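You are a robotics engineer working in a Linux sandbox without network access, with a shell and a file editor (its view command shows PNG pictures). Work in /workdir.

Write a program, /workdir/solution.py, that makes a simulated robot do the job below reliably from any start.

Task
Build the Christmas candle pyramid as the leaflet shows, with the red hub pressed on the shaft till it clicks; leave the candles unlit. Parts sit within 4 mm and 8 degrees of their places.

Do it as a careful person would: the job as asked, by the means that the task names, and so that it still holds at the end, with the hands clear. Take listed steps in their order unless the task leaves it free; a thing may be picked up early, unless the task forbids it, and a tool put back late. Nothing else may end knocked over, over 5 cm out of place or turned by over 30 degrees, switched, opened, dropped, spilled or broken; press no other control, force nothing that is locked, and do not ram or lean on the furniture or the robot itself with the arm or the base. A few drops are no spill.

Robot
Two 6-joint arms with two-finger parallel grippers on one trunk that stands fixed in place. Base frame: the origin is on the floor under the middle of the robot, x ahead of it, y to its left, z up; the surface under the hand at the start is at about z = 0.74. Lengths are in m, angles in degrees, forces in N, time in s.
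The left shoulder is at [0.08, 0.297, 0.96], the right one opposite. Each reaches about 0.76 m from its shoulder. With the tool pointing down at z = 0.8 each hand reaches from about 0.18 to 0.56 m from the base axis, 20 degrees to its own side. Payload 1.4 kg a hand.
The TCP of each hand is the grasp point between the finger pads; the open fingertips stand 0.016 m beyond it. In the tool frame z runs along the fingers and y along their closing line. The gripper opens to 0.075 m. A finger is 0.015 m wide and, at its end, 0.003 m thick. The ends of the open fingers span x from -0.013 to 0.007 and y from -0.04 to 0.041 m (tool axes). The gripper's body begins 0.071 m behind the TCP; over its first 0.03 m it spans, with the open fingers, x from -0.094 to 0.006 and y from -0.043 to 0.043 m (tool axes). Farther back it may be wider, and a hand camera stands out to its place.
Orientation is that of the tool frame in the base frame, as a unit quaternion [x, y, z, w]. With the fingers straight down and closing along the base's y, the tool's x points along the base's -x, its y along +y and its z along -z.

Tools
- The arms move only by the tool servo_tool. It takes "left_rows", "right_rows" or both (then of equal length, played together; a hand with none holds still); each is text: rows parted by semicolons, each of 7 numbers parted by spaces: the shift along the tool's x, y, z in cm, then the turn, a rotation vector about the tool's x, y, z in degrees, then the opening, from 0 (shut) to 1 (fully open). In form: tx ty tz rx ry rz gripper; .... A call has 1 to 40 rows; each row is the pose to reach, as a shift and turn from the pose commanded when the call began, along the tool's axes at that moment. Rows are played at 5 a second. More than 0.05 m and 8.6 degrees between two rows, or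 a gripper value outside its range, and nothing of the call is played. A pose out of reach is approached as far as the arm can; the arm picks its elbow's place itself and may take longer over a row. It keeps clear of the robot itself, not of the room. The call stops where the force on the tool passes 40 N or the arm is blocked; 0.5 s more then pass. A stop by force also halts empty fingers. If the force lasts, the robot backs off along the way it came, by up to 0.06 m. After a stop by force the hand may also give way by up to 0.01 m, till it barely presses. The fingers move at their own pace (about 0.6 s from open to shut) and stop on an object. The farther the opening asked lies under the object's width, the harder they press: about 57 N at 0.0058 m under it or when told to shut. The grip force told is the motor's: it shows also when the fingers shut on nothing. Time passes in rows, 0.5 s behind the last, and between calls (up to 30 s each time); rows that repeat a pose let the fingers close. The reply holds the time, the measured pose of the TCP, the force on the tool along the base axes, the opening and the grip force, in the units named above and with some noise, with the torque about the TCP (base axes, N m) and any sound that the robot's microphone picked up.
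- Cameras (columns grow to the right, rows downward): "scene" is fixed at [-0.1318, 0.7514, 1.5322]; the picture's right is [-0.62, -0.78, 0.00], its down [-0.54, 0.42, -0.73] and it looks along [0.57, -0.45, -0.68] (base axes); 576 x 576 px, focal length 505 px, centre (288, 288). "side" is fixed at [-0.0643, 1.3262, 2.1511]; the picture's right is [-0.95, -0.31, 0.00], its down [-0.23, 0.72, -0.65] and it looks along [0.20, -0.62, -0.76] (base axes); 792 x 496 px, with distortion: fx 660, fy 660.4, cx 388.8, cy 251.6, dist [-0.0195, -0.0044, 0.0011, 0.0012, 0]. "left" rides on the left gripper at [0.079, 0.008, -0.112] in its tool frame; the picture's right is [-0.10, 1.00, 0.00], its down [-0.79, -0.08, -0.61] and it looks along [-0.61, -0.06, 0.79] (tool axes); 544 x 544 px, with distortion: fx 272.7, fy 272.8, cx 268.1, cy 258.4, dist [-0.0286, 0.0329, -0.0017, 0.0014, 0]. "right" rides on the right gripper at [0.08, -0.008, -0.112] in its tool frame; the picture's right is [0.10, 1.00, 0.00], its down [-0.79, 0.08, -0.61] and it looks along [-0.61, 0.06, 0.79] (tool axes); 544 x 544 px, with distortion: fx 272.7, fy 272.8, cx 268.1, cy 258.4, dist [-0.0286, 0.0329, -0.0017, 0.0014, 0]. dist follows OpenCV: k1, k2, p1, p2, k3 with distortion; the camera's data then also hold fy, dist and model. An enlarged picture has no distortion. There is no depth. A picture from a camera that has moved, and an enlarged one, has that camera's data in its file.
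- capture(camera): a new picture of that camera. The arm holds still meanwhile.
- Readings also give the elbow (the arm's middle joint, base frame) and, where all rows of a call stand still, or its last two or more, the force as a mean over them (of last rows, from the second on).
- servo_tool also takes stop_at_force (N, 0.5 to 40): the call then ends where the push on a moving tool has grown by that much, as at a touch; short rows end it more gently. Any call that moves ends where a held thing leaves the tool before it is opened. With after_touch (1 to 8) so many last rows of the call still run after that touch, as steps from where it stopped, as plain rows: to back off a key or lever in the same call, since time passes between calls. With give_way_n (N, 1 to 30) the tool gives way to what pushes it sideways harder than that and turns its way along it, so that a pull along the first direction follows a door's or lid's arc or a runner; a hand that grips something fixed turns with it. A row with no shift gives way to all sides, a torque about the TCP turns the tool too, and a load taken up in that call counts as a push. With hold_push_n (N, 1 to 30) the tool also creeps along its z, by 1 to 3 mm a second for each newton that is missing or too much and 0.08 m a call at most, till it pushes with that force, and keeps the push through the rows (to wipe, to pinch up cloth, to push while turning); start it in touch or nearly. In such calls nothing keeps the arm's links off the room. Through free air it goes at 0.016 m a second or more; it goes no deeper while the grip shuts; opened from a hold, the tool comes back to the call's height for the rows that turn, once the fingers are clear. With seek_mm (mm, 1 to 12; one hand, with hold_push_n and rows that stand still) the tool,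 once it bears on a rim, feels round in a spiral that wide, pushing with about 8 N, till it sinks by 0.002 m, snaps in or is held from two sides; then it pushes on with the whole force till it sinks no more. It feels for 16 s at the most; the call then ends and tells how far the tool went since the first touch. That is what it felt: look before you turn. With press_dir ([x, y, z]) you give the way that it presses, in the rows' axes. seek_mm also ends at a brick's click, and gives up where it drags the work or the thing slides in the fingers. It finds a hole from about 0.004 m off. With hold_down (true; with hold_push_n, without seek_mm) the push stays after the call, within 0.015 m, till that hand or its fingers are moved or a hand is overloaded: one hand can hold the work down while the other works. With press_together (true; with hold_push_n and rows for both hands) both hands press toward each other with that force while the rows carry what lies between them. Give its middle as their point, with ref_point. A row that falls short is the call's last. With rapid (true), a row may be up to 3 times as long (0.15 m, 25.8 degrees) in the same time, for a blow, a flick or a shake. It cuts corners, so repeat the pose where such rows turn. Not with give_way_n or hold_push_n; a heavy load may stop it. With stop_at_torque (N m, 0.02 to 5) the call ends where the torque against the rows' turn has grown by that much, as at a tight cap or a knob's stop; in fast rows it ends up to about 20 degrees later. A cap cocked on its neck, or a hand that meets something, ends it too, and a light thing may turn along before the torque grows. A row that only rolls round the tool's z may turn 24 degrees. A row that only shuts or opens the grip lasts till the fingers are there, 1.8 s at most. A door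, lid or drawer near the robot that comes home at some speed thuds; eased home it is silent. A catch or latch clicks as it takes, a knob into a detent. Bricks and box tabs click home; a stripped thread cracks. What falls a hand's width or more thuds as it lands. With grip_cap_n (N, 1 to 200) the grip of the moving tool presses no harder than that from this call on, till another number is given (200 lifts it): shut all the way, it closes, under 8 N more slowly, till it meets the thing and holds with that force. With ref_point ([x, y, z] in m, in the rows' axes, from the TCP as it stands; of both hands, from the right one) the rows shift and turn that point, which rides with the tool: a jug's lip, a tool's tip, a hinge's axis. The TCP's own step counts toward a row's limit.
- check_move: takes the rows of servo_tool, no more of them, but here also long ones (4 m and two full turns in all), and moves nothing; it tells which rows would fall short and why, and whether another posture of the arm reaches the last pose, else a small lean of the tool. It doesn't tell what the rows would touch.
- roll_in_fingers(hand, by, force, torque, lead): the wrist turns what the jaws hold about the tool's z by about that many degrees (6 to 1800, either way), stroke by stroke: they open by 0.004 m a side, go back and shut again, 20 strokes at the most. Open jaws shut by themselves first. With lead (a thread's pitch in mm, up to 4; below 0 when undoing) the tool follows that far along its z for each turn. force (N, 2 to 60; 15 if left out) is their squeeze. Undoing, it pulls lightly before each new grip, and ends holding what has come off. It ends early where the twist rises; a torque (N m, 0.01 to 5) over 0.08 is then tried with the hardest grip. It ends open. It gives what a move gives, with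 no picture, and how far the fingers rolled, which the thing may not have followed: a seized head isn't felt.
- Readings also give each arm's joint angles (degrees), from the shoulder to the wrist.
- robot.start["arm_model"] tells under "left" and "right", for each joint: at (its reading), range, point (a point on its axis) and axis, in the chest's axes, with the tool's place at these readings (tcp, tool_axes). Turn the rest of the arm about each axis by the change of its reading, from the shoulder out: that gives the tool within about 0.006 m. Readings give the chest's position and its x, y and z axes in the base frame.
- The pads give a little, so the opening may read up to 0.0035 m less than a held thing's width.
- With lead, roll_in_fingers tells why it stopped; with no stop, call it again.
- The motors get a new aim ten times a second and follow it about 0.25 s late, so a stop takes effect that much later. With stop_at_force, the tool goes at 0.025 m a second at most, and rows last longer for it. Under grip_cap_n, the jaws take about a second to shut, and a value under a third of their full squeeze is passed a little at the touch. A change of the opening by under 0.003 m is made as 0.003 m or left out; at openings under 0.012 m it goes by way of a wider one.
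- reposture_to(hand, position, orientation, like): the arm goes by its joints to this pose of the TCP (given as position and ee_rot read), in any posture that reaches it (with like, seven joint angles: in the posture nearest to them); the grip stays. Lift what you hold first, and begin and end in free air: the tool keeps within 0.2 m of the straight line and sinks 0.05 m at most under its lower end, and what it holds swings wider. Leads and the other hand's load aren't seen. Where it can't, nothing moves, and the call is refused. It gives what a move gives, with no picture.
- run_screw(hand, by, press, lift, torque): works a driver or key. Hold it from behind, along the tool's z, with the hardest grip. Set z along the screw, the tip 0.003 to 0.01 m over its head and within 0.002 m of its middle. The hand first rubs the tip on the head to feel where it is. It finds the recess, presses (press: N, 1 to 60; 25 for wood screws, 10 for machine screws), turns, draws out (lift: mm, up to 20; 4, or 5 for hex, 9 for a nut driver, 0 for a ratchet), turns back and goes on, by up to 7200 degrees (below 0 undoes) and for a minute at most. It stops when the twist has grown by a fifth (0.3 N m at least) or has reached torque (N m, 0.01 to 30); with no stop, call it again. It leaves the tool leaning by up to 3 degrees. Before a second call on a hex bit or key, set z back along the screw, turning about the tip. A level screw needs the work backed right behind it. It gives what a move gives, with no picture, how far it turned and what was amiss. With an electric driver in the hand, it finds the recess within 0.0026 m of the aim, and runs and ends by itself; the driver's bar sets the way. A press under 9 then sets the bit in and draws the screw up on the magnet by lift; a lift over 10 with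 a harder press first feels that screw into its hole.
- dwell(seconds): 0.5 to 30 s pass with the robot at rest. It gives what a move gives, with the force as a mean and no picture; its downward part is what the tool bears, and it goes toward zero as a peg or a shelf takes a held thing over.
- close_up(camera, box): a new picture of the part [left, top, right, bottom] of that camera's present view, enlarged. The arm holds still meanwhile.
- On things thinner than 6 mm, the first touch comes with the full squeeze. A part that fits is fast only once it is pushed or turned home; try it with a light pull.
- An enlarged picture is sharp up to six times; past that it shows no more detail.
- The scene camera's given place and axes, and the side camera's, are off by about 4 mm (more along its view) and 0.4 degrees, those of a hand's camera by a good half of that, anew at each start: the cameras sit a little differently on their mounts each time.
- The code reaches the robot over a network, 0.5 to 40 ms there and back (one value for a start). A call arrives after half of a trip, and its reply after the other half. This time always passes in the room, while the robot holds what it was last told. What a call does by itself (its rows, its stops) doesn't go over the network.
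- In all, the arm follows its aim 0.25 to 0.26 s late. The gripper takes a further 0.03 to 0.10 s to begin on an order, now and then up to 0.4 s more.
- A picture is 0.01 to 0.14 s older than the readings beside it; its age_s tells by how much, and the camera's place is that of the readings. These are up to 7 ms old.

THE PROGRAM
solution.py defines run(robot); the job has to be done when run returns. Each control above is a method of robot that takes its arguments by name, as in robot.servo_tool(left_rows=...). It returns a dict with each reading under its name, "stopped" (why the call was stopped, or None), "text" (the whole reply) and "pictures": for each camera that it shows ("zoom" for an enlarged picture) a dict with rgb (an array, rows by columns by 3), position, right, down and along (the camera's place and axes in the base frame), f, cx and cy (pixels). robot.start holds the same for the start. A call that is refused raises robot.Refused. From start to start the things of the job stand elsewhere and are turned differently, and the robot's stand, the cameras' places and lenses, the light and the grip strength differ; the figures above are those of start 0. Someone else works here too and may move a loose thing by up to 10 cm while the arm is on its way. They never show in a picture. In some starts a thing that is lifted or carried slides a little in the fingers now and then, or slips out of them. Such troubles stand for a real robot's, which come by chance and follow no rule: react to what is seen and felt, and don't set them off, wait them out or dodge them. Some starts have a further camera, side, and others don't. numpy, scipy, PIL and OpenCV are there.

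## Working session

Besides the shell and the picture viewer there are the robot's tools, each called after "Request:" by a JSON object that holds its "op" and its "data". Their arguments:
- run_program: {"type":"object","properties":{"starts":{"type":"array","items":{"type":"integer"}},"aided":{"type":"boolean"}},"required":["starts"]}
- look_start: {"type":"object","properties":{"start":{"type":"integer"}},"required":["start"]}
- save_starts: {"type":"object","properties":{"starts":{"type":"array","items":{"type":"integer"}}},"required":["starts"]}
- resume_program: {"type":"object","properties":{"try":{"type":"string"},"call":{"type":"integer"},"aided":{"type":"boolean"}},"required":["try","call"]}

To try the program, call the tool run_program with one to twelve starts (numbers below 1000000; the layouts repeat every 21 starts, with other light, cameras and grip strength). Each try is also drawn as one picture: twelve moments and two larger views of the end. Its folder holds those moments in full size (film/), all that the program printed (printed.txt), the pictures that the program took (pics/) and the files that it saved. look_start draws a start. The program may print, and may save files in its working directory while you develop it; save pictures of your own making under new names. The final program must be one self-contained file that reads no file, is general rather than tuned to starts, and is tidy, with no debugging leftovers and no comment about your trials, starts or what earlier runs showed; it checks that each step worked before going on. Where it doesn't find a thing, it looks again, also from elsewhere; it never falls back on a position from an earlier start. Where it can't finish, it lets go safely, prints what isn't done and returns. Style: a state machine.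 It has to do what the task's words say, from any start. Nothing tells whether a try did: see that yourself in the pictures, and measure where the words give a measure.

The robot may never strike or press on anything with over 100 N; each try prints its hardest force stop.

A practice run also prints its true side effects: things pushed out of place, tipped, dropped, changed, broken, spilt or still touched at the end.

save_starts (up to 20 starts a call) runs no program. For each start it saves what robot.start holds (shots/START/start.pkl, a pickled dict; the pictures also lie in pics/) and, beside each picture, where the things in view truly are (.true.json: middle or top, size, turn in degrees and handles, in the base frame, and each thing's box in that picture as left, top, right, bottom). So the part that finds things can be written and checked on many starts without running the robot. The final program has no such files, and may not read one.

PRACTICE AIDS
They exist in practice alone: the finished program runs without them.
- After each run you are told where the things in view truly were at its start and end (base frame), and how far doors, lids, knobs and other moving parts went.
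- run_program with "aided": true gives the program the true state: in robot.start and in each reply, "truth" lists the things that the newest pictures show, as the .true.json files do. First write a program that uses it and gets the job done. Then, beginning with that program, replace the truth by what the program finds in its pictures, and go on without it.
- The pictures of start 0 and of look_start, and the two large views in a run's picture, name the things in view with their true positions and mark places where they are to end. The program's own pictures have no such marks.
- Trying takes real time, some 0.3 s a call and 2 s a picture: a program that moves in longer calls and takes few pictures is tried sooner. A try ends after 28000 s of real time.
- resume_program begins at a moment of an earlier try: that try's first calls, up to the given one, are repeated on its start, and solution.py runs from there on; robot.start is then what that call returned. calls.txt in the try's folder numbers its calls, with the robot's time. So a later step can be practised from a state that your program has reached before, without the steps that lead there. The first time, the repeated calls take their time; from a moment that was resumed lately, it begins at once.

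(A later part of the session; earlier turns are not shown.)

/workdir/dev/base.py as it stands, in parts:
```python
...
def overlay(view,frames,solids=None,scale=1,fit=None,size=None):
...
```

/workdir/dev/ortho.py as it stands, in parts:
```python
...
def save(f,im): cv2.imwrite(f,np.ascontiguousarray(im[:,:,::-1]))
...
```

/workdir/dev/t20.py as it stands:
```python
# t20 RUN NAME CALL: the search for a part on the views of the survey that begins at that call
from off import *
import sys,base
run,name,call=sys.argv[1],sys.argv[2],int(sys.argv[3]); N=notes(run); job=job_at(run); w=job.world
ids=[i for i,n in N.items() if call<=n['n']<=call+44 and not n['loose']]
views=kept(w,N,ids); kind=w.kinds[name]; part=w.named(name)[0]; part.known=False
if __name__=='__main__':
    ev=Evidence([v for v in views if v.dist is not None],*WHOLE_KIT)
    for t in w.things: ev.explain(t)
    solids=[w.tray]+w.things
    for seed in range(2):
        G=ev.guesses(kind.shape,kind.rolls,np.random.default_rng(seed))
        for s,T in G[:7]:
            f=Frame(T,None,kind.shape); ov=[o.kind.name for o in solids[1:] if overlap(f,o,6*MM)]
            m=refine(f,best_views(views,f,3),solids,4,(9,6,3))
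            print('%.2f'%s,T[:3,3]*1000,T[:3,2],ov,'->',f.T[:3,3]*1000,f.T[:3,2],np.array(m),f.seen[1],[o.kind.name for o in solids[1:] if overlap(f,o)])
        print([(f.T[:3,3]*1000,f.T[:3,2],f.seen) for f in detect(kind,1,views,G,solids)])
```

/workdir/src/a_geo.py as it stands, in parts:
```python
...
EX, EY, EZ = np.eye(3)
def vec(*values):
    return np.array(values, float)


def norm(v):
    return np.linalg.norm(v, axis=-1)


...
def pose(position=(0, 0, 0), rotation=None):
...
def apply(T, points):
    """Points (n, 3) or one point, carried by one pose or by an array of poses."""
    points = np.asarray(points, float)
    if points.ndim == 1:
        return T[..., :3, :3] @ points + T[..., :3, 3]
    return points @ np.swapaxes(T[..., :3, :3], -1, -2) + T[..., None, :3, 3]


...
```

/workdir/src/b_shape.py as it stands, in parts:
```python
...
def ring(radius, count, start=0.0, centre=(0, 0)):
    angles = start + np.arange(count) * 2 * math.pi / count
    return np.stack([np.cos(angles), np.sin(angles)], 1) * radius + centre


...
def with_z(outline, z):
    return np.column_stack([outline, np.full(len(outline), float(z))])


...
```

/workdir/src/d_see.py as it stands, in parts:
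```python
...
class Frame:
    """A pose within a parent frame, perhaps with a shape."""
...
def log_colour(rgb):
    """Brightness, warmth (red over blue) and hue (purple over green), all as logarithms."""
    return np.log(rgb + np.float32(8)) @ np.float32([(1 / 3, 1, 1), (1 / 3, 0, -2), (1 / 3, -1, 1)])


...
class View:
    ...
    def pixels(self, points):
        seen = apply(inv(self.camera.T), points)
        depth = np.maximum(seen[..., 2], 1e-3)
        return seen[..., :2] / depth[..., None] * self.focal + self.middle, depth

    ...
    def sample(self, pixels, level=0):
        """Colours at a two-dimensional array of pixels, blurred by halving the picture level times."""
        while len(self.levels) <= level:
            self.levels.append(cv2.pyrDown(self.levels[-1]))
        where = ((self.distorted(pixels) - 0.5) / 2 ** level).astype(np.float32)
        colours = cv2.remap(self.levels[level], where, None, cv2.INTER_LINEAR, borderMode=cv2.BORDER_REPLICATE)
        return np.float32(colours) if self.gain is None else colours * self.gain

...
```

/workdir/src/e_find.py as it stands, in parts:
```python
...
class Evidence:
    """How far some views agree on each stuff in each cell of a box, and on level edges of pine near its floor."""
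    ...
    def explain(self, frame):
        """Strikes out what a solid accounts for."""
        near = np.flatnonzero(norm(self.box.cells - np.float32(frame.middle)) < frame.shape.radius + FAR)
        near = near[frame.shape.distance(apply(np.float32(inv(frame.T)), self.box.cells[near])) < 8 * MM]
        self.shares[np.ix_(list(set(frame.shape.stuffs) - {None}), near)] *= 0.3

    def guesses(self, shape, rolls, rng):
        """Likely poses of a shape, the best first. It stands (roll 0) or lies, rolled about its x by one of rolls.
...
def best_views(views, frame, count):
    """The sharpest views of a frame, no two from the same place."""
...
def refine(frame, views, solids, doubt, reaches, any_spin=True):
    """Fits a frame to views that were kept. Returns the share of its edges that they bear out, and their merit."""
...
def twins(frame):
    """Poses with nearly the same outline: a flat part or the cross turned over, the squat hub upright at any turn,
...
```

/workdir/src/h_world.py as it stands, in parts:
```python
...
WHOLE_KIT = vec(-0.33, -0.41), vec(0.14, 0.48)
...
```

```bash
cd /workdir/dev; export OMP_NUM_THREADS=1 OPENBLAS_NUM_THREADS=1; cat > t22.py <<'E'
from t20 import *
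solids=[w.tray]+w.things
if name=='cross':
    f=Frame(part.T,None,kind.shape); print(np.median(kind.shape.skin,axis=0))
    for g in twins(f):
        m=refine(g,best_views(views,g,5),solids,2,(5,4,3)); print(g.T[:3,3]*1000,g.T[:3,2],m,g.seen)
    ims=[overlay(v,[f],size=420) for v in best_views(views,f,3)]; save('/workdir/tmp/b.png',np.hstack(ims))
else:
    mid=apply(w.arms[1].stand,vec(.548,-.253,.837)); print(mid)
    ev=Evidence([v for v in views if v.dist is not None],*WHOLE_KIT); ev2=ev.shares.copy()
    for t in w.things: ev.explain(t)
    G=ev.guesses(kind.shape,kind.rolls,np.random.default_rng(0))
    for k,(s,T) in enumerate(G):
        if norm(apply(T,EZ*.018)[:2]-mid[:2])<.05: print(k,'%.2f'%s,T[:3,3]*1000,T[:3,2])
    f=Frame(pose(mid-EZ*.09),None,kind.shape)
    ims=[overlay(v,[f],size=420) for v in best_views(views,f,3)]; save('/workdir/tmp/a.png',np.hstack(ims))
    for v in best_views(views,f,5):
        px=v.pixels(apply(f.T,with_z(ring(.025,8),.023)))[0]; print(log_colour(v.sample(px[None]))[0].mean(0))
E
(timeout 150 python3 t22.py 042_start187 turntable 474 > ../tmp/o1 2>&1 & timeout 100 python3 t22.py 042_start172 cross 405 > ../tmp/o2 2>&1; wait); cat ../tmp/o1 ../tmp/o2; python3 -c "
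import cv2,numpy as np
cv2.imwrite('/workdir/tmp/c.png',np.vstack([cv2.imread('/workdir/tmp/%s.png'%k) for k in 'ab']))"
```

```text
[-0.03 -0.31  0.09]
101 0.35 [ -21.07 -328.38   77.11] [-0.7   0.55 -0.46]
121 0.34 [ -19.61 -326.88   74.88] [-0.7   0.54 -0.46]
131 0.33 [  -4.59 -370.83   49.06] [ 0.05  0.99 -0.13]
157 0.33 [ -22.89 -322.39   69.53] [-0.88  0.23 -0.42]
186 0.31 [ -19.45 -326.52   63.46] [-0.89  0.26 -0.36]
204 0.31 [ -40.94 -333.89    2.26] [ 0.28 -0.11  0.95]
205 0.31 [ -56.01 -348.66   64.88] [ 0.8  0.6 -0.1]
208 0.31 [  -4.1  -310.51    8.33] [-0.23 -0.02  0.97]
221 0.30 [  -6.78 -339.02   49.14] [-0.58  0.77 -0.25]
229 0.30 [  -6.8  -303.44  -11.97] [-0.03 -0.11  0.99]
231 0.30 [ -21.99 -335.6    70.38] [-0.29  0.92 -0.28]
236 0.30 [ -23.6  -327.08  -21.9 ] [0. 0. 1.]
241 0.30 [ -21.63 -318.72   63.36] [-0.9   0.23 -0.38]
245 0.29 [   1.28 -307.86  -12.27] [0. 0. 1.]
247 0.29 [ -48.38 -348.43   81.95] [ 0.78  0.51 -0.36]
249 0.29 [ -19.95 -333.79   57.15] [-0.46 -0.86 -0.24]
250 0.29 [ -27.85 -331.67   60.68] [-0.36 -0.91 -0.23]
260 0.29 [ -25.25 -343.87   53.88] [ 0.08  0.96 -0.27]
261 0.29 [ -43.48 -331.17   -0.71] [ 0.25 -0.18  0.95]
262 0.29 [ -16.26 -293.96  -18.97] [0. 0. 1.]
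263 0.29 [   5.44 -314.8     0.07] [-0.29  0.14  0.95]
264 0.29 [ -21.3  -345.8    62.11] [ 0.6   0.73 -0.32]
269 0.29 [ -20.59 -319.09   49.32] [ 0.36 -0.88 -0.31]
270 0.29 [ -23.33 -297.45  -15.15] [0. 0. 1.]
[5.07 0.09 0.02]
[5.21 0.07 0.01]
[5.1  0.09 0.01]
[ 4.74  0.61 -0.11]
[5.11 0.08 0.02]
[0.   0.   0.01]
[-77.67 128.51  37.87] [ 0.11  0.23 -0.97] (np.float64(0.21934235976789168), np.float64(-10.643162278908797)) (np.float64(0.21934235976789168), np.int64(941))
[-78.96 128.64  25.36] [-0.02 -0.18  0.98] (np.float64(0.8475254730713246), np.float64(8.881023237755159)) (np.float64(0.8475254730713246), np.int64(891))
```

```bash
cd /workdir; ls; ls runs | tail -5; diff -rq src dev/old/r041 ; ls dev/old/r041
```

```text
__pycache__
dev
pics
runs
shots
solution.py
src
start0
tmp
042_start179
042_start182
042_start184
042_start186
042_start187
Files src/a_geo.py and dev/old/r041/a_geo.py differ
Files src/b_shape.py and dev/old/r041/b_shape.py differ
Files src/d_see.py and dev/old/r041/d_see.py differ
Files src/e_find.py and dev/old/r041/e_find.py differ
Files src/h_world.py and dev/old/r041/h_world.py differ
Files src/i_grips.py and dev/old/r041/i_grips.py differ
a_geo.py
b_shape.py
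c_parts.py
d_see.py
e_find.py
f_arm.py
g_plan.py
h_world.py
i_grips.py
j_hands.py
k_job.py
```

```bash
cd /workdir; diff -ru dev/old/r041 src
```

```text
diff -ru dev/old/r041/a_geo.py src/a_geo.py
--- dev/old/r041/a_geo.py	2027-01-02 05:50:43.570497388 +0000
+++ src/a_geo.py	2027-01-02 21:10:40.381225092 +0000
@@ -70,14 +70,6 @@
     return rot_about(2, angle)
 
 
-def rot_between(a, b):
-    """The shortest rotation that takes the unit vector a to the unit vector b."""
-    axis = np.cross(a, b)
-    if norm(axis) < 1e-9 and a @ b < 0:
-        axis = np.cross(a, EX if abs(a[0]) < 0.9 else EY) * 1e-9
-    return rot(unit(axis) * math.atan2(norm(axis), a @ b))
-
-
 def pose(position=(0, 0, 0), rotation=None):
     position = np.asarray(position, float)
     rotation = np.eye(3) if rotation is None else rotation
diff -ru dev/old/r041/b_shape.py src/b_shape.py
--- dev/old/r041/b_shape.py	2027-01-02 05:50:43.571250588 +0000
+++ src/b_shape.py	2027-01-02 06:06:16.471665633 +0000
@@ -8,7 +8,7 @@
 CELL_FACES = 14
 GOLDEN = 0.6180339887
 FAR = 20 * MM
-SPOKES = np.array(list(itertools.product((-1, -0.3, 0.3, 1), repeat=3)))
+SPOKES = vec(*itertools.product((-1, -0.3, 0.3, 1), repeat=3), (0.01, 0.01, 1))
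 
 
 def ring(radius, count, start=0.0, centre=(0, 0)):
diff -ru dev/old/r041/d_see.py src/d_see.py
--- dev/old/r041/d_see.py	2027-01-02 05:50:43.572001508 +0000
+++ src/d_see.py	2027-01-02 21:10:40.381570402 +0000
@@ -97,10 +97,6 @@
         flat = (pixels - self.middle) / self.focal
         return unit(np.concatenate([flat, np.ones(flat.shape[:-1] + (1,))], -1) @ self.camera.T[:3, :3].T)
 
-    def on_level(self, pixels, z):
-        rays, eye = self.rays(pixels), self.camera.T[:3, 3]
-        return eye + rays * ((z - eye[2]) / np.minimum(rays[..., 2:], -1e-3))
-
     def inside(self, pixels, border=0):
         return ((pixels > border) & (pixels < self.size - border)).all(-1)
 
diff -ru dev/old/r041/e_find.py src/e_find.py
--- dev/old/r041/e_find.py	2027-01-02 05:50:43.572017638 +0000
+++ src/e_find.py	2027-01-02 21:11:19.999062450 +0000
@@ -228,7 +228,7 @@
     """Poses with nearly the same outline: a flat part or the cross turned over, the squat hub upright at any turn,
     a lying part end for end."""
     shape, poses = frame.shape, []
-    if shape.flat or shape.symmetry == 4 and frame.T[2, 2] < 0:
+    if shape.flat or shape.symmetry == 4 and (frame.T[2, 2] < 0.999 or frame.T[2, 3] > 10 * MM):
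         poses = [frame.T @ turned(pose(), rx(math.pi), np.median(shape.skin, axis=0))]
     elif shape.symmetry == 6:
         poses = pose(frame.middle - shape.centre if frame.T[2, 2] > 0.9 else frame.middle * (1, 1, 0), rz(np.arange(4) * 15 * DEG))
diff -ru dev/old/r041/h_world.py src/h_world.py
--- dev/old/r041/h_world.py	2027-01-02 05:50:43.572082078 +0000
+++ src/h_world.py	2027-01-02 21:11:19.999479900 +0000
@@ -37,6 +37,10 @@
     def by_blade(self, width):
         return self.shape.flat & (np.greater(width, 18 * MM) | np.less(width, THIN))
 
+    def goes_in(self, width):
+        """A paddle that is held by its blade can't be pushed in, and the cross, held by an arm, would jam."""
+        return ~self.by_blade(width) & ((self.name != 'cross') | np.greater(width, 23.5 * MM))
+
     def squared(self, G, width):
         """What becomes of grasps once the pads have turned a paddle's stem square to them."""
         askew = wrap(np.arctan2(G[..., 2, 1], G[..., 1, 1]), math.pi / 2) * (self.shape.flat & ~self.by_blade(width))
@@ -44,7 +48,7 @@
 
     def prepare(self, arm):
         """Lists the poses of the hand, in the part's frame, in which only the pads meet the part."""
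-        grasps = []
+        grasps = list(rim_grasps() if self.name == 'base' else arm_grasps() if self.name == 'cross' else ())
         for (spot, width, depth, roll, cost), tilt in itertools.product(self.holds, TILTS):
             for flip in (0, math.pi) if self.shape.flat else (0,):
                 axes = rx(roll * DEG) @ tool_axes(0, tilt, flip)
@@ -53,7 +57,7 @@
                 if min(hand_distance(arm, points, (width + extra) * MM).min() for extra in (4, 12)) > 0.5 * MM:
                     glare = 2 * self.shape.mirrors(apply(G[0], arm.camera.local[:3, 3]))
                     grasps.append((G, np.full(len(G), width * MM), np.full(len(G), (cost + glare) * MM)))
-        self.grasps, self.widths, self.costs = (np.concatenate(column) for column in zip(*grasps or rim_grasps()))
+        self.grasps, self.widths, self.costs = (np.concatenate(column) for column in zip(*grasps))
         self.square = np.abs(self.grasps[:, 1, 1] * self.grasps[:, 2, 1]) * self.shape.flat < 0.01
 
 
@@ -65,6 +69,14 @@
         yield G, np.full(4, 8 * MM), np.full(4, (abs(lean - 26) / 12 + tilt ** 2 / 60 + 3 * (lean < 2 * tilt)) * MM)
 
 
+def arm_grasps():
+    """The cross is picked up by one of its arms when it lies upside down."""
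+    for radius, heading in itertools.product((40, 58), (0, math.pi)):
+        axes = rx(math.pi) @ tool_axes(heading, np.arange(-24, 57, 10) * DEG)
+        G = pose(rotation=rz(np.arange(0.5, 4)[:, None] * math.pi / 2)) @ pose((vec(radius, 0, 4.5) - axes @ vec(-2.7, 0, 8)) * MM, axes)
+        yield G.reshape(-1, 4, 4), np.full(36, 21.4 * MM), np.full(36, 4 * MM)
+
+
 def make_kinds():
     def along(*holds):
         return [((0, 0, z), width, depth, 0, cost) for z, width, depth, cost in holds]
@@ -80,7 +92,7 @@
         Kind('pillar', pillar_shape(), 4, [0, 0, 90], 10, along((119, 16, 5, 0), (68, 15, 6, 0), (17, 16, 5, 1), (68, 15, 10.5, 3.5))),
         Kind('tree', tree_shape(), 2, [0, 103], 10, along((34, 24, 9, 0.5), (20, 30, 7, 0), (47, 18, 10, 2.5))),
         Kind('hub', hub_shape(), 1, [0, 0, 90, 140], 60, along((31, 16, 6, 0), (32, 16, 9, 0.5), (11, 57.8, 7, 3))),
-        Kind('cross', cross_shape(), 1, [0, 0, 170], 90, along((18, 27.4, 9, 0), (20, 27.4, 9, 0.5), (21, 27.4, 10, 1))),
+        Kind('cross', cross_shape(), 1, [0, 12, 170], 90, along((18, 27.4, 9, 0), (20, 27.4, 9, 0.5), (21, 27.4, 10, 1))),
         Kind('turntable', turntable_shape(), 1, [0, 0, 12, 109], 10,
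              along((140, 8, 3, 0), (100, 8, 3, 0), (65, 8, 3, 0), (170, 5, 6, 3))),
         Kind('snowman', snowman_shape(), 1, [0, 94], 360, along((44, 22, 7, 0), (19, 28, 7, 1))),
@@ -290,20 +302,25 @@
         log('   rotor', '%.2f' % best[0], [round(yaw_of(inv(a) @ b) / DEG, 1) for a, b in zip(start, best[1])])
 
     def find(self, views, low, high):
-        """Looks in a box for the parts that aren't known, first in the tray's holders."""
+        """Looks in a box for the parts that aren't known, first in the tray's holders.
+        Where a cloth or the like has drawn the guesses to itself, it is struck out for another round."""
         hints = [(self.kinds[name], pose(vec(*spot) * MM)) for name in HOLDERS for spot in HOLDERS[name]]
         evidence = Evidence([view for view in views if view.dist is not None], low, high)
         for thing in self.things:
             evidence.explain(thing)
-        for kind in self.kinds.values():
+        for kind in [*self.kinds.values()] + [kind for kind in self.kinds.values() if kind.count == 1] * 3:
             missing = [part for part in self.named(kind.name) if not part.known]
             if missing:
                 solids = [thing for thing in self.things if not any(part in thing.chain() for part in missing)]
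-                guesses = [(1, T) for hint, T in hints if hint is kind] + evidence.guesses(kind.shape, kind.rolls, self.rng)
-                for part, frame in zip(missing, detect(kind, len(missing), views, guesses, [self.tray] + solids)):
+                guesses = evidence.guesses(kind.shape, kind.rolls, self.rng)
+                found = detect(kind, len(missing), views, [(1, T) for hint, T in hints if hint is kind] + guesses, [self.tray] + solids)
+                for part, frame in zip(missing, found):
                     self.adopt(part, frame.T)
                     evidence.explain(part)
                     log('   found', kind.name, '%.2f' % frame.share, part.T[:3, 3] * 1000, 'tilt %.0f yaw %.0f' % (math.acos(min(1, part.T[2, 2])) / DEG, yaw_of(part.T) / DEG))
+                for frame in [Frame(T, None, kind.shape) for _, T in guesses[:40]] if not found else ():
+                    if box_distance(frame.middle, ROOM[:1] + np.outer((0, 0.2), EZ)) > 0:
+                        evidence.explain(frame)
 
     def adopt(self, part, T, parent=None):
         """Of the poses that look alike, takes the one nearest to the last. The base lies flat on the tray."""
diff -ru dev/old/r041/i_grips.py src/i_grips.py
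--- dev/old/r041/i_grips.py	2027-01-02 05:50:43.572765928 +0000
+++ src/i_grips.py	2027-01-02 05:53:20.283223307 +0000
@@ -150,11 +150,11 @@
         return rate(space, route.thing.T @ grip.G[None], vec(grip.opening), 25 * MM, least=-1.5 * MM)[0] < 0.9 * route.score
 
     def placing(self, arm, G, widths, turn):
-        """Scores for grasps at each of the seats. A paddle that is held by its blade can't be pushed in."""
+        """Scores for grasps at each of the seats."""
         space, places = self.after(turn, arm, self.things if len(self.things) == 1 else [])
         scores = np.array([rate(space, T @ G, widths + LEAVE_GAP, seat.depth + seat.rise, T[:3, 3]) for seat, T in zip(self.seats, places)])
         hidden = np.array([seat.hidden(apply(G, arm.camera.local[:3, 3])) for seat in self.seats])
-        return less(scores * ~self.kind.by_blade(widths), (5 * hidden + (1.5 + abs(turn) if turn else 0)) * MM)
+        return less(scores * self.kind.goes_in(widths), (5 * hidden + (1.5 + abs(turn) if turn else 0)) * MM)
 
     def leaving(self, arm, turn):
         """A score for each of the kind's grasps, to put the thing into the best of the seats."""
```

```bash
cd /workdir; cat src/e_find.py; cat dev/t21.py
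```

```text
# ---------------------------------------------------------------------------------------------
# Searching: where a picture was taken from, and where things lie, without a close guess.
# ---------------------------------------------------------------------------------------------

SPINS = wrap(np.arange(180) * 2 * DEG)


def edge_field(colour):
    """Edges as complex numbers of size up to 1, at twice the angle of their normal."""
    logs = log_colour(colour) * CONTRAST
    slope = cv2.Sobel(logs, -1, 1, 0, scale=0.25) + 1j * cv2.Sobel(logs, -1, 0, 1, scale=0.25)
    return (slope ** 2).sum(-1) / ((np.abs(slope) ** 2).sum(-1) + 0.15 ** 2)


def camera_guesses(view, frames, count=6):
    """Poses of the camera from which the flat parts of the frames would look most like the picture.
    It may be shifted by 0.2 m and turned by 8 degrees from where it is believed to be."""
    step, cells = 4 * MM, (256, 384)
    believed = view.camera.T
    eye = believed[:3, 3]
    spots, turns = [], []
    for frame in frames:
        local, tangent = frame.shape.outline(apply(inv(frame.T), eye))[:2]
        points, tangent = apply(frame.T, local), tangent @ frame.T[:3, :3].T
        keep = (points[:, 2] < 25 * MM) & (np.abs(tangent[:, 2]) < 0.1)
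        spots.append((eye + (points - eye) * (eye[2] / (eye[2] - points[:, 2:])))[keep] - eye * (1, 1, 0))
        turns.append(-(tangent[keep, 1] + 1j * tangent[keep, 0]) ** 2 * frame.shape.spacing)
    spots, turns = np.vstack(spots), np.concatenate(turns)
    waves = np.meshgrid(*(scipy.fft.fftfreq(n) for n in cells), indexing='ij')
    blur = np.exp(-2 * math.pi ** 2 * (waves[0] ** 2 + waves[1] ** 2))
    yaws, templates = np.arange(-8, 9, 2) * DEG, []
    for yaw in yaws:
        template = np.zeros(cells, complex)
        index = np.round(spots @ rz(yaw).T / step).astype(int)
        np.add.at(template, (index[:, 0] % cells[0], index[:, 1] % cells[1]), turns * np.exp(-2j * yaw))
        templates.append(np.complex64(np.conj(scipy.fft.fft2(template)) * blur))
    offsets = np.stack([*np.meshgrid(*((np.arange(n) - n // 2) * step for n in cells), indexing='ij'),
                        np.zeros(cells)], -1)
    plausible_shift = norm(offsets) < 0.2
    found = []
    for tilt in itertools.product(np.arange(-7.5, 8, 2.5) * DEG, repeat=2):
        camera = turned(believed, rot([*tilt, 0]), eye)
        pixels, depth = view.pixels(apply(believed @ inv(camera), offsets + eye * (1, 1, 0)))
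        field = edge_field(view.sample(pixels, 1)) * (view.inside(pixels, 4) & (depth > 0.03))
        spectrum = scipy.fft.fft2(np.complex64(field))
        for yaw, template in zip(yaws, templates):
            match = scipy.fft.ifft2(spectrum * template).real * plausible_shift
            best = np.unravel_index(match.argmax(), cells)
            found.append((match[best], shifted(turned(camera, rz(-yaw), eye), -offsets[best] @ rz(yaw))))
    return [camera for _, camera in sorted(found, key=lambda item: -item[0])[:count]]


class Volume:
    """Values on a grid that fills a box."""

    def __init__(self, low, high, step):
        axes = [np.arange(*span, dtype=np.float32) for span in zip(low, high, step)]
        self.low, self.step, self.size = np.float32(low), np.float32(step), [len(axis) for axis in axes]
        self.cells = np.stack(np.meshgrid(*axes, indexing='ij'), -1).reshape(-1, 3)

    def index(self, points):
        index = ((points - self.low) / self.step + 0.5).astype(np.int32)
        return np.ravel_multi_index(np.moveaxis(index, -1, 0), self.size, mode='clip')

    def draw(self, chance, count, rng):
        chance = np.float64(chance) * (self.cells[:, 0] > TABLE_EDGE - 20 * MM) + 1e-12
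        return rng.choice(len(chance), count, p=chance / chance.sum())


class Evidence:
    """How far some views agree on each stuff in each cell of a box, and on level edges of pine near its floor."""

    def __init__(self, views, low, high):
        self.box = Volume((*low, -16 * MM), (*high, 130 * MM), vec(4, 4, 4) * MM)
        self.floor = Volume((*low, -9 * MM), (*high, 48 * MM), vec(2, 2, 4) * MM)
        shares = np.zeros((len(self.box.cells), BLACK + 2), np.float32)
        edges = np.zeros((*self.floor.size, 2), np.complex64)
        for view in views:
            maps = self.maps(view)
            shares += self.lookup(view, maps, self.box.cells)[1]
            for k, level in enumerate(np.moveaxis(self.floor.cells.reshape(*self.floor.size, 3), 2, 0)):
                pixels, found = self.lookup(view, maps[..., [PINE, -1]], level)
                edges[..., k, 0] += edge_field(view.sample(pixels)) * cv2.dilate(found[..., 0], np.ones((3, 3)))
                edges[..., k, 1] += found[..., 1]
        self.shares = (shares[:, :-1] / (shares[:, -1:] + 1)).T.copy()
        self.edges = (edges[..., 0] / (edges[..., 1] + 1)).ravel()

    @staticmethod
    def maps(view):
        """At half the picture's size: a map for each stuff, and one of where the hand isn't in the way."""
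        pixels = np.stack(np.meshgrid(*(np.arange(1, n + 1, 2.0) for n in view.size)), -1)
        logs = log_colour(view.sample(pixels, 1))
        maps = [resemblance(logs, stuff, (0.2, 0.025, 0.03)) for stuff in range(BLACK + 1)]
        maps[PINE] *= np.clip((logs[..., 1] + 0.22 * (logs[..., 0] - 5)) / 0.7, 0, 1) ** 2
        coarse = pixels[2::4, 2::4]
        shown = view.shows(view.camera.T[:3, 3] + view.rays(coarse.reshape(-1, 2)) * 0.25).reshape(coarse.shape[:2])
        shown = cv2.resize(np.float32(shown), pixels.shape[1::-1])
        return np.stack(maps + [np.ones_like(shown)], -1) * shown[..., None]

    @staticmethod
    def lookup(view, maps, points):
        """The points' pixels and what the maps hold there, weighted by how near and how steep the view is."""
        pixels, depth = view.pixels(points)
        column, row = np.moveaxis((np.clip(pixels, 0, view.size - 1) / 2).astype(int), -1, 0)
        rays = points - np.float32(view.camera.T[:3, 3])
        weight = rays[..., 2] ** 2 / (rays ** 2).sum(-1) ** 2 * (view.inside(pixels, 4) & (depth > 0.05))
        return pixels, maps[row, column] * weight[..., None]

    def explain(self, frame):
        """Strikes out what a solid accounts for."""
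        near = np.flatnonzero(norm(self.box.cells - np.float32(frame.middle)) < frame.shape.radius + FAR)
        near = near[frame.shape.distance(apply(np.float32(inv(frame.T)), self.box.cells[near])) < 8 * MM]
        self.shares[np.ix_(list(set(frame.shape.stuffs) - {None}), near)] *= 0.3

    def guesses(self, shape, rolls, rng):
        """Likely poses of a shape, the best first. It stands (roll 0) or lies, rolled about its x by one of rolls.
        A turned shape is found by its colours, a flat one also by its edges."""
        points, stuff, weight = probes(shape, rng)
        flat = shape.flat

        def poses(rows):
            axes = rz(rows[:, 3]) @ ry(rows[:, 4]) @ rx(rows[:, 5])
            return pose(rows[:, :3] - axes @ shape.centre, axes)

        def rate(rows):
            T = np.float32(poses(rows))
            lowest = (T[:, 2, :3] @ shape.corners.T).min(1) + T[:, 2, 3]
            adrift = (np.maximum(np.abs(lowest - 6 * MM) - 16 * MM, 0) + np.maximum(TABLE_EDGE - rows[:, 0], 0)
                      + np.clip(lowest - 3 * MM, 0, 9 * MM) * (rows[:, 5] == 0) / 2)
            score = self.shares[stuff, self.box.index(apply(T, points))] @ weight - adrift / (30 * MM)
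            if not flat:
                return score
            along = (T[:, 1, :3] + 1j * T[:, 0, :3]) @ np.float32(rims[:, 3:6].T)
            return 0.3 * score - 2 * (self.edges[self.floor.index(apply(T, np.float32(rims[:, :3])))] * along.conj() ** 2).real.mean(1)

        count = 200000 if flat else 40000
        rows = np.zeros((count, 6))
        rows[:, 3], rows[:, 5] = rng.uniform(0, 2 * math.pi, count), rng.choice(rolls, count)
        if flat:
            rims = shape.edges[(shape.edges[:, 0] > 50 * MM) | (rng.random(len(shape.edges)) < 0.4)]
            rims = rims[rng.choice(len(rims), 60, replace=False)]
            cells, anchors = self.floor.draw(np.abs(self.edges) ** 3, count, rng), rims[rng.integers(len(rims), size=count)]
            along = (rx(rows[:, 5]) @ anchors[:, 3:6, None])[..., 0]
            rows[:, 3] = -np.angle(self.edges[cells]) / 2 - np.arctan2(along[:, 1], along[:, 0]) + math.pi * rng.integers(2, size=count)
            rows[:, :3], rows[:, 4], anchors = self.floor.cells[cells], rng.normal(0, 0.15, count), anchors[:, :3]
        else:
            main = np.bincount(stuff).argmax()
            rows[:, :3] = self.box.cells[self.box.draw(self.shares[main] ** 4, count, rng)]
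            anchors = rng.choice(points[(weight > 0) & (stuff == main)], count)
        rows[:, :3] -= (poses(rows)[:, :3, :3] @ (anchors - shape.centre)[..., None])[..., 0]
        for width in (1, 0.8, 0.6, 0.4, 0.3, 0.2, 0.15):
            score = np.concatenate([rate(some) for some in np.array_split(rows, 1 + len(rows) // 4000)])
            order = np.argsort(-score)
            bins = np.round(rows[order] / (0.04, 0.04, 1, math.pi / 2, 9, math.pi / 2)) % (99, 99, 1, 4, 1, 4) @ (1, 100, 0, 1e4, 0, 1e5)
            best = order[np.sort(np.unique(bins, return_index=True)[1])[:int(100 + 250 * width) * 2]]
            found, lying = list(zip(score[best], poses(rows[best]))), rows[best, 5:] != 0
            steps = rng.normal(0, width, (24, len(best), 6)) * (vec(3, 3, 3, 50, 70, 200) if flat else vec(6, 6, 6, 250, 150, 250)) / 1000
            steps[..., 4:] *= lying
            steps[0] = 0
            rows = (rows[best] + steps).reshape(-1, 6)
        return found


def probes(shape, rng, count=50):
    """Points in the shape and just around it, the stuff there or nearby, and weights that tell the two apart."""
    points = shape.skin[rng.integers(len(shape.skin), size=1500)] + rng.normal(0, 4 * MM, (1500, 3))
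    points = points[points[:, 2] < 125 * MM]
    depth = (np.einsum('cfd,pd->pcf', shape.planes[..., :3], points) - shape.planes[..., 3]).max(2)
    inner, outer = (np.flatnonzero(where)[:count] for where in (depth.min(1) < 0, depth.min(1) > 4.5 * MM))
    chosen = np.concatenate([inner, outer])
    weight = np.concatenate([np.full(len(inner), 1 / len(inner)), np.full(len(outer), -0.8 / len(outer))])
    return np.float32(points[chosen]), np.array(shape.stuffs)[depth.argmin(1)[chosen]], weight


def best_views(views, frame, count):
    """The sharpest views of a frame, no two from the same place."""
    points, chosen = apply(frame.T, frame.shape.corners[::3]), {}
    sharpness = [view.shows(points).mean() ** 2 * view.focal[0] / np.median(norm(points - view.camera.T[:3, 3])) for view in views]
    for k in np.argsort(sharpness)[::-1]:
        if sharpness[k] > 0 and len(chosen) < count:
            chosen.setdefault(views[k].camera.T.tobytes(), views[k])
    return list(chosen.values())


def spin_scores(T, spots, views, solids):
    """How well some spots of colour, in the frame T, match the views at each of the SPINS about its z."""
    places, stuff = (np.array(column) for column in zip(*spots))
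    points = apply(T @ pose(rotation=rz(SPINS)), places)
    score = np.zeros(len(SPINS))
    for view in views:
        shown = view.shows(points.reshape(-1, 3), solids).reshape(points.shape[:2])
        match = resemblance(log_colour(view.sample(view.pixels(points)[0])), stuff, (0.3, 0.1, 0.1))
        score += ((match - 0.3) * shown).sum(1)
    return (score + np.roll(score, 1) + np.roll(score, -1)) / 3


def respin(frame, scores):
    """Turns a frame about its z to the best of the SPINS. Returns the scores as seen from there."""
    best = np.argmax(scores - 0.02 * np.abs(SPINS))
    frame.local = frame.local @ pose(rotation=rz(SPINS[best]))
    return np.roll(scores, -best)


def overlap(a, b, depth=2.5 * MM):
    return a.shape.distance(apply(inv(a.T) @ b.T, b.shape.skin[::3])).min() < -depth or (
        a.shape is b.shape and norm(a.middle - b.middle) < 12 * MM)


def refine(frame, views, solids, doubt, reaches, any_spin=True):
    """Fits a frame to views that were kept. Returns the share of its edges that they bear out, and their merit."""
    upright = frame.T[2, 2] > 0.9995 and not frame.shape.flat
    centre = Frame(frame.T @ pose(frame.shape.centre))
    frame.attach(centre)
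    free = {centre: spread(doubt, vec(0.05, 0.05, 2) * doubt if upright else 2 * doubt)}
    if frame.shape.spots and any_spin:
        Fit(views, [frame], solids + [frame], free, reaches[:2])
        respin(frame, spin_scores(frame.T, frame.shape.spots, views, solids + [frame]))
        reaches = reaches[1:]
    share, count = Fit(views, [frame], solids + [frame], free, reaches).support()
    frame.attach(None)
    frame.seen = share, count
    return share * min(1, count / 120), (share - 0.55) * math.sqrt(count) - 0.5 * (frame.T[2, 2] < -0.6)


def twins(frame):
    """Poses with nearly the same outline: a flat part or the cross turned over, the squat hub upright at any turn,
    a lying part end for end."""
    shape, poses = frame.shape, []
    if shape.flat or shape.symmetry == 4 and (frame.T[2, 2] < 0.999 or frame.T[2, 3] > 10 * MM):
        poses = [frame.T @ turned(pose(), rx(math.pi), np.median(shape.skin, axis=0))]
    elif shape.symmetry == 6:
        poses = pose(frame.middle - shape.centre if frame.T[2, 2] > 0.9 else frame.middle * (1, 1, 0), rz(np.arange(4) * 15 * DEG))
    elif abs(frame.T[2, 2]) < 0.5:
        poses = shifted(turned(frame.T, rz(math.pi), frame.middle), np.outer((-14, -7, 0, 7, 14), frame.T[:3, 2] * (1, 1, 0)) * MM)
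    return [frame] + [Frame(T, None, shape) for T in poses]


def best_fit(frames, views, solids, doubt, reaches, any_spin=True):
    """Refines some frames. Returns the one of most merit and the share of its edges that the views bear out."""
    marks = [refine(frame, views, solids, doubt, reaches, any_spin) for frame in frames]
    k = np.argmax([merit for _, merit in marks])
    return frames[k], marks[k][0]


def slid_poses(thing, views, rng, count=14):
    """Poses, told by their colours, into which a thing may have slid and swung between the pads that hold it."""
    shape, size = thing.shape, rng.choice((0.15, 0.4, 1), (20000, 1))
    local = pose(rng.normal(0, 0.6 * shape.radius, (len(size), 3)) * (1, 0, 1) * size, ry(rng.normal(0, size[:, 0]))) @ thing.local
    T = np.float32(thing.parent.T @ local[shape.distance(apply(inv(local), PADS)) < 4 * MM][:4000])
    points, stuff, weight = probes(shape, rng)
    score = np.zeros(len(T))
    for view in views if len(T) else ():
        pixels = view.pixels(apply(T, points))[0]
        score += (resemblance(log_colour(view.sample(pixels, 1)), stuff, (0.2, 0.04, 0.04)) * view.inside(pixels)) @ weight
    found, corners = [thing.T], shape.corners[::4]
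    for guess in T[np.argsort(-score)[:600]]:
        if len(found) < count and norm(apply(np.array(found), corners) - apply(guess, corners)).max(1).min() > 9 * MM:
            found.append(np.float64(guess))
    return found


def detect(kind, count, views, guesses, solids):
    """Up to count frames with the kind's shape that the views bear out and that lie in none of the solids."""
    tried, found = [], []
    for score, T in guesses:
        frame = Frame(T, None, kind.shape)
        if score > 0.15 and len(tried) < kind.tries and sum(norm(frame.middle - other.middle) < 22 * MM for other in tried) < 3 and not any(
                overlap(frame, other, 6 * MM) for other in solids[1:]):
            tried.append(frame)
    marks = [refine(frame, best_views(views, frame, 3), solids, 4, (9, 6, 3)) for frame in tried]
    for (share, _), frame in sorted(zip(marks, tried), key=lambda item: -item[0][1]):
        if share > 0.3 and len(found) < count and not any(overlap(frame, other) for other in found + solids[1:]):
            frame, share = best_fit(twins(frame), best_views(views, frame, 5), solids + found, 2, (5, 4, 3))
            frame.share = share  # dev
            if share > 0.48:
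                found.append(frame)
    return found
from t20 import *
for seed in range(3):
    part.known=False; w.rng=np.random.default_rng(seed); t=time.time(); w.find(views,*WHOLE_KIT); print(run,call,seed,part.known,'%.0fs'%(time.time()-t),flush=True)
```

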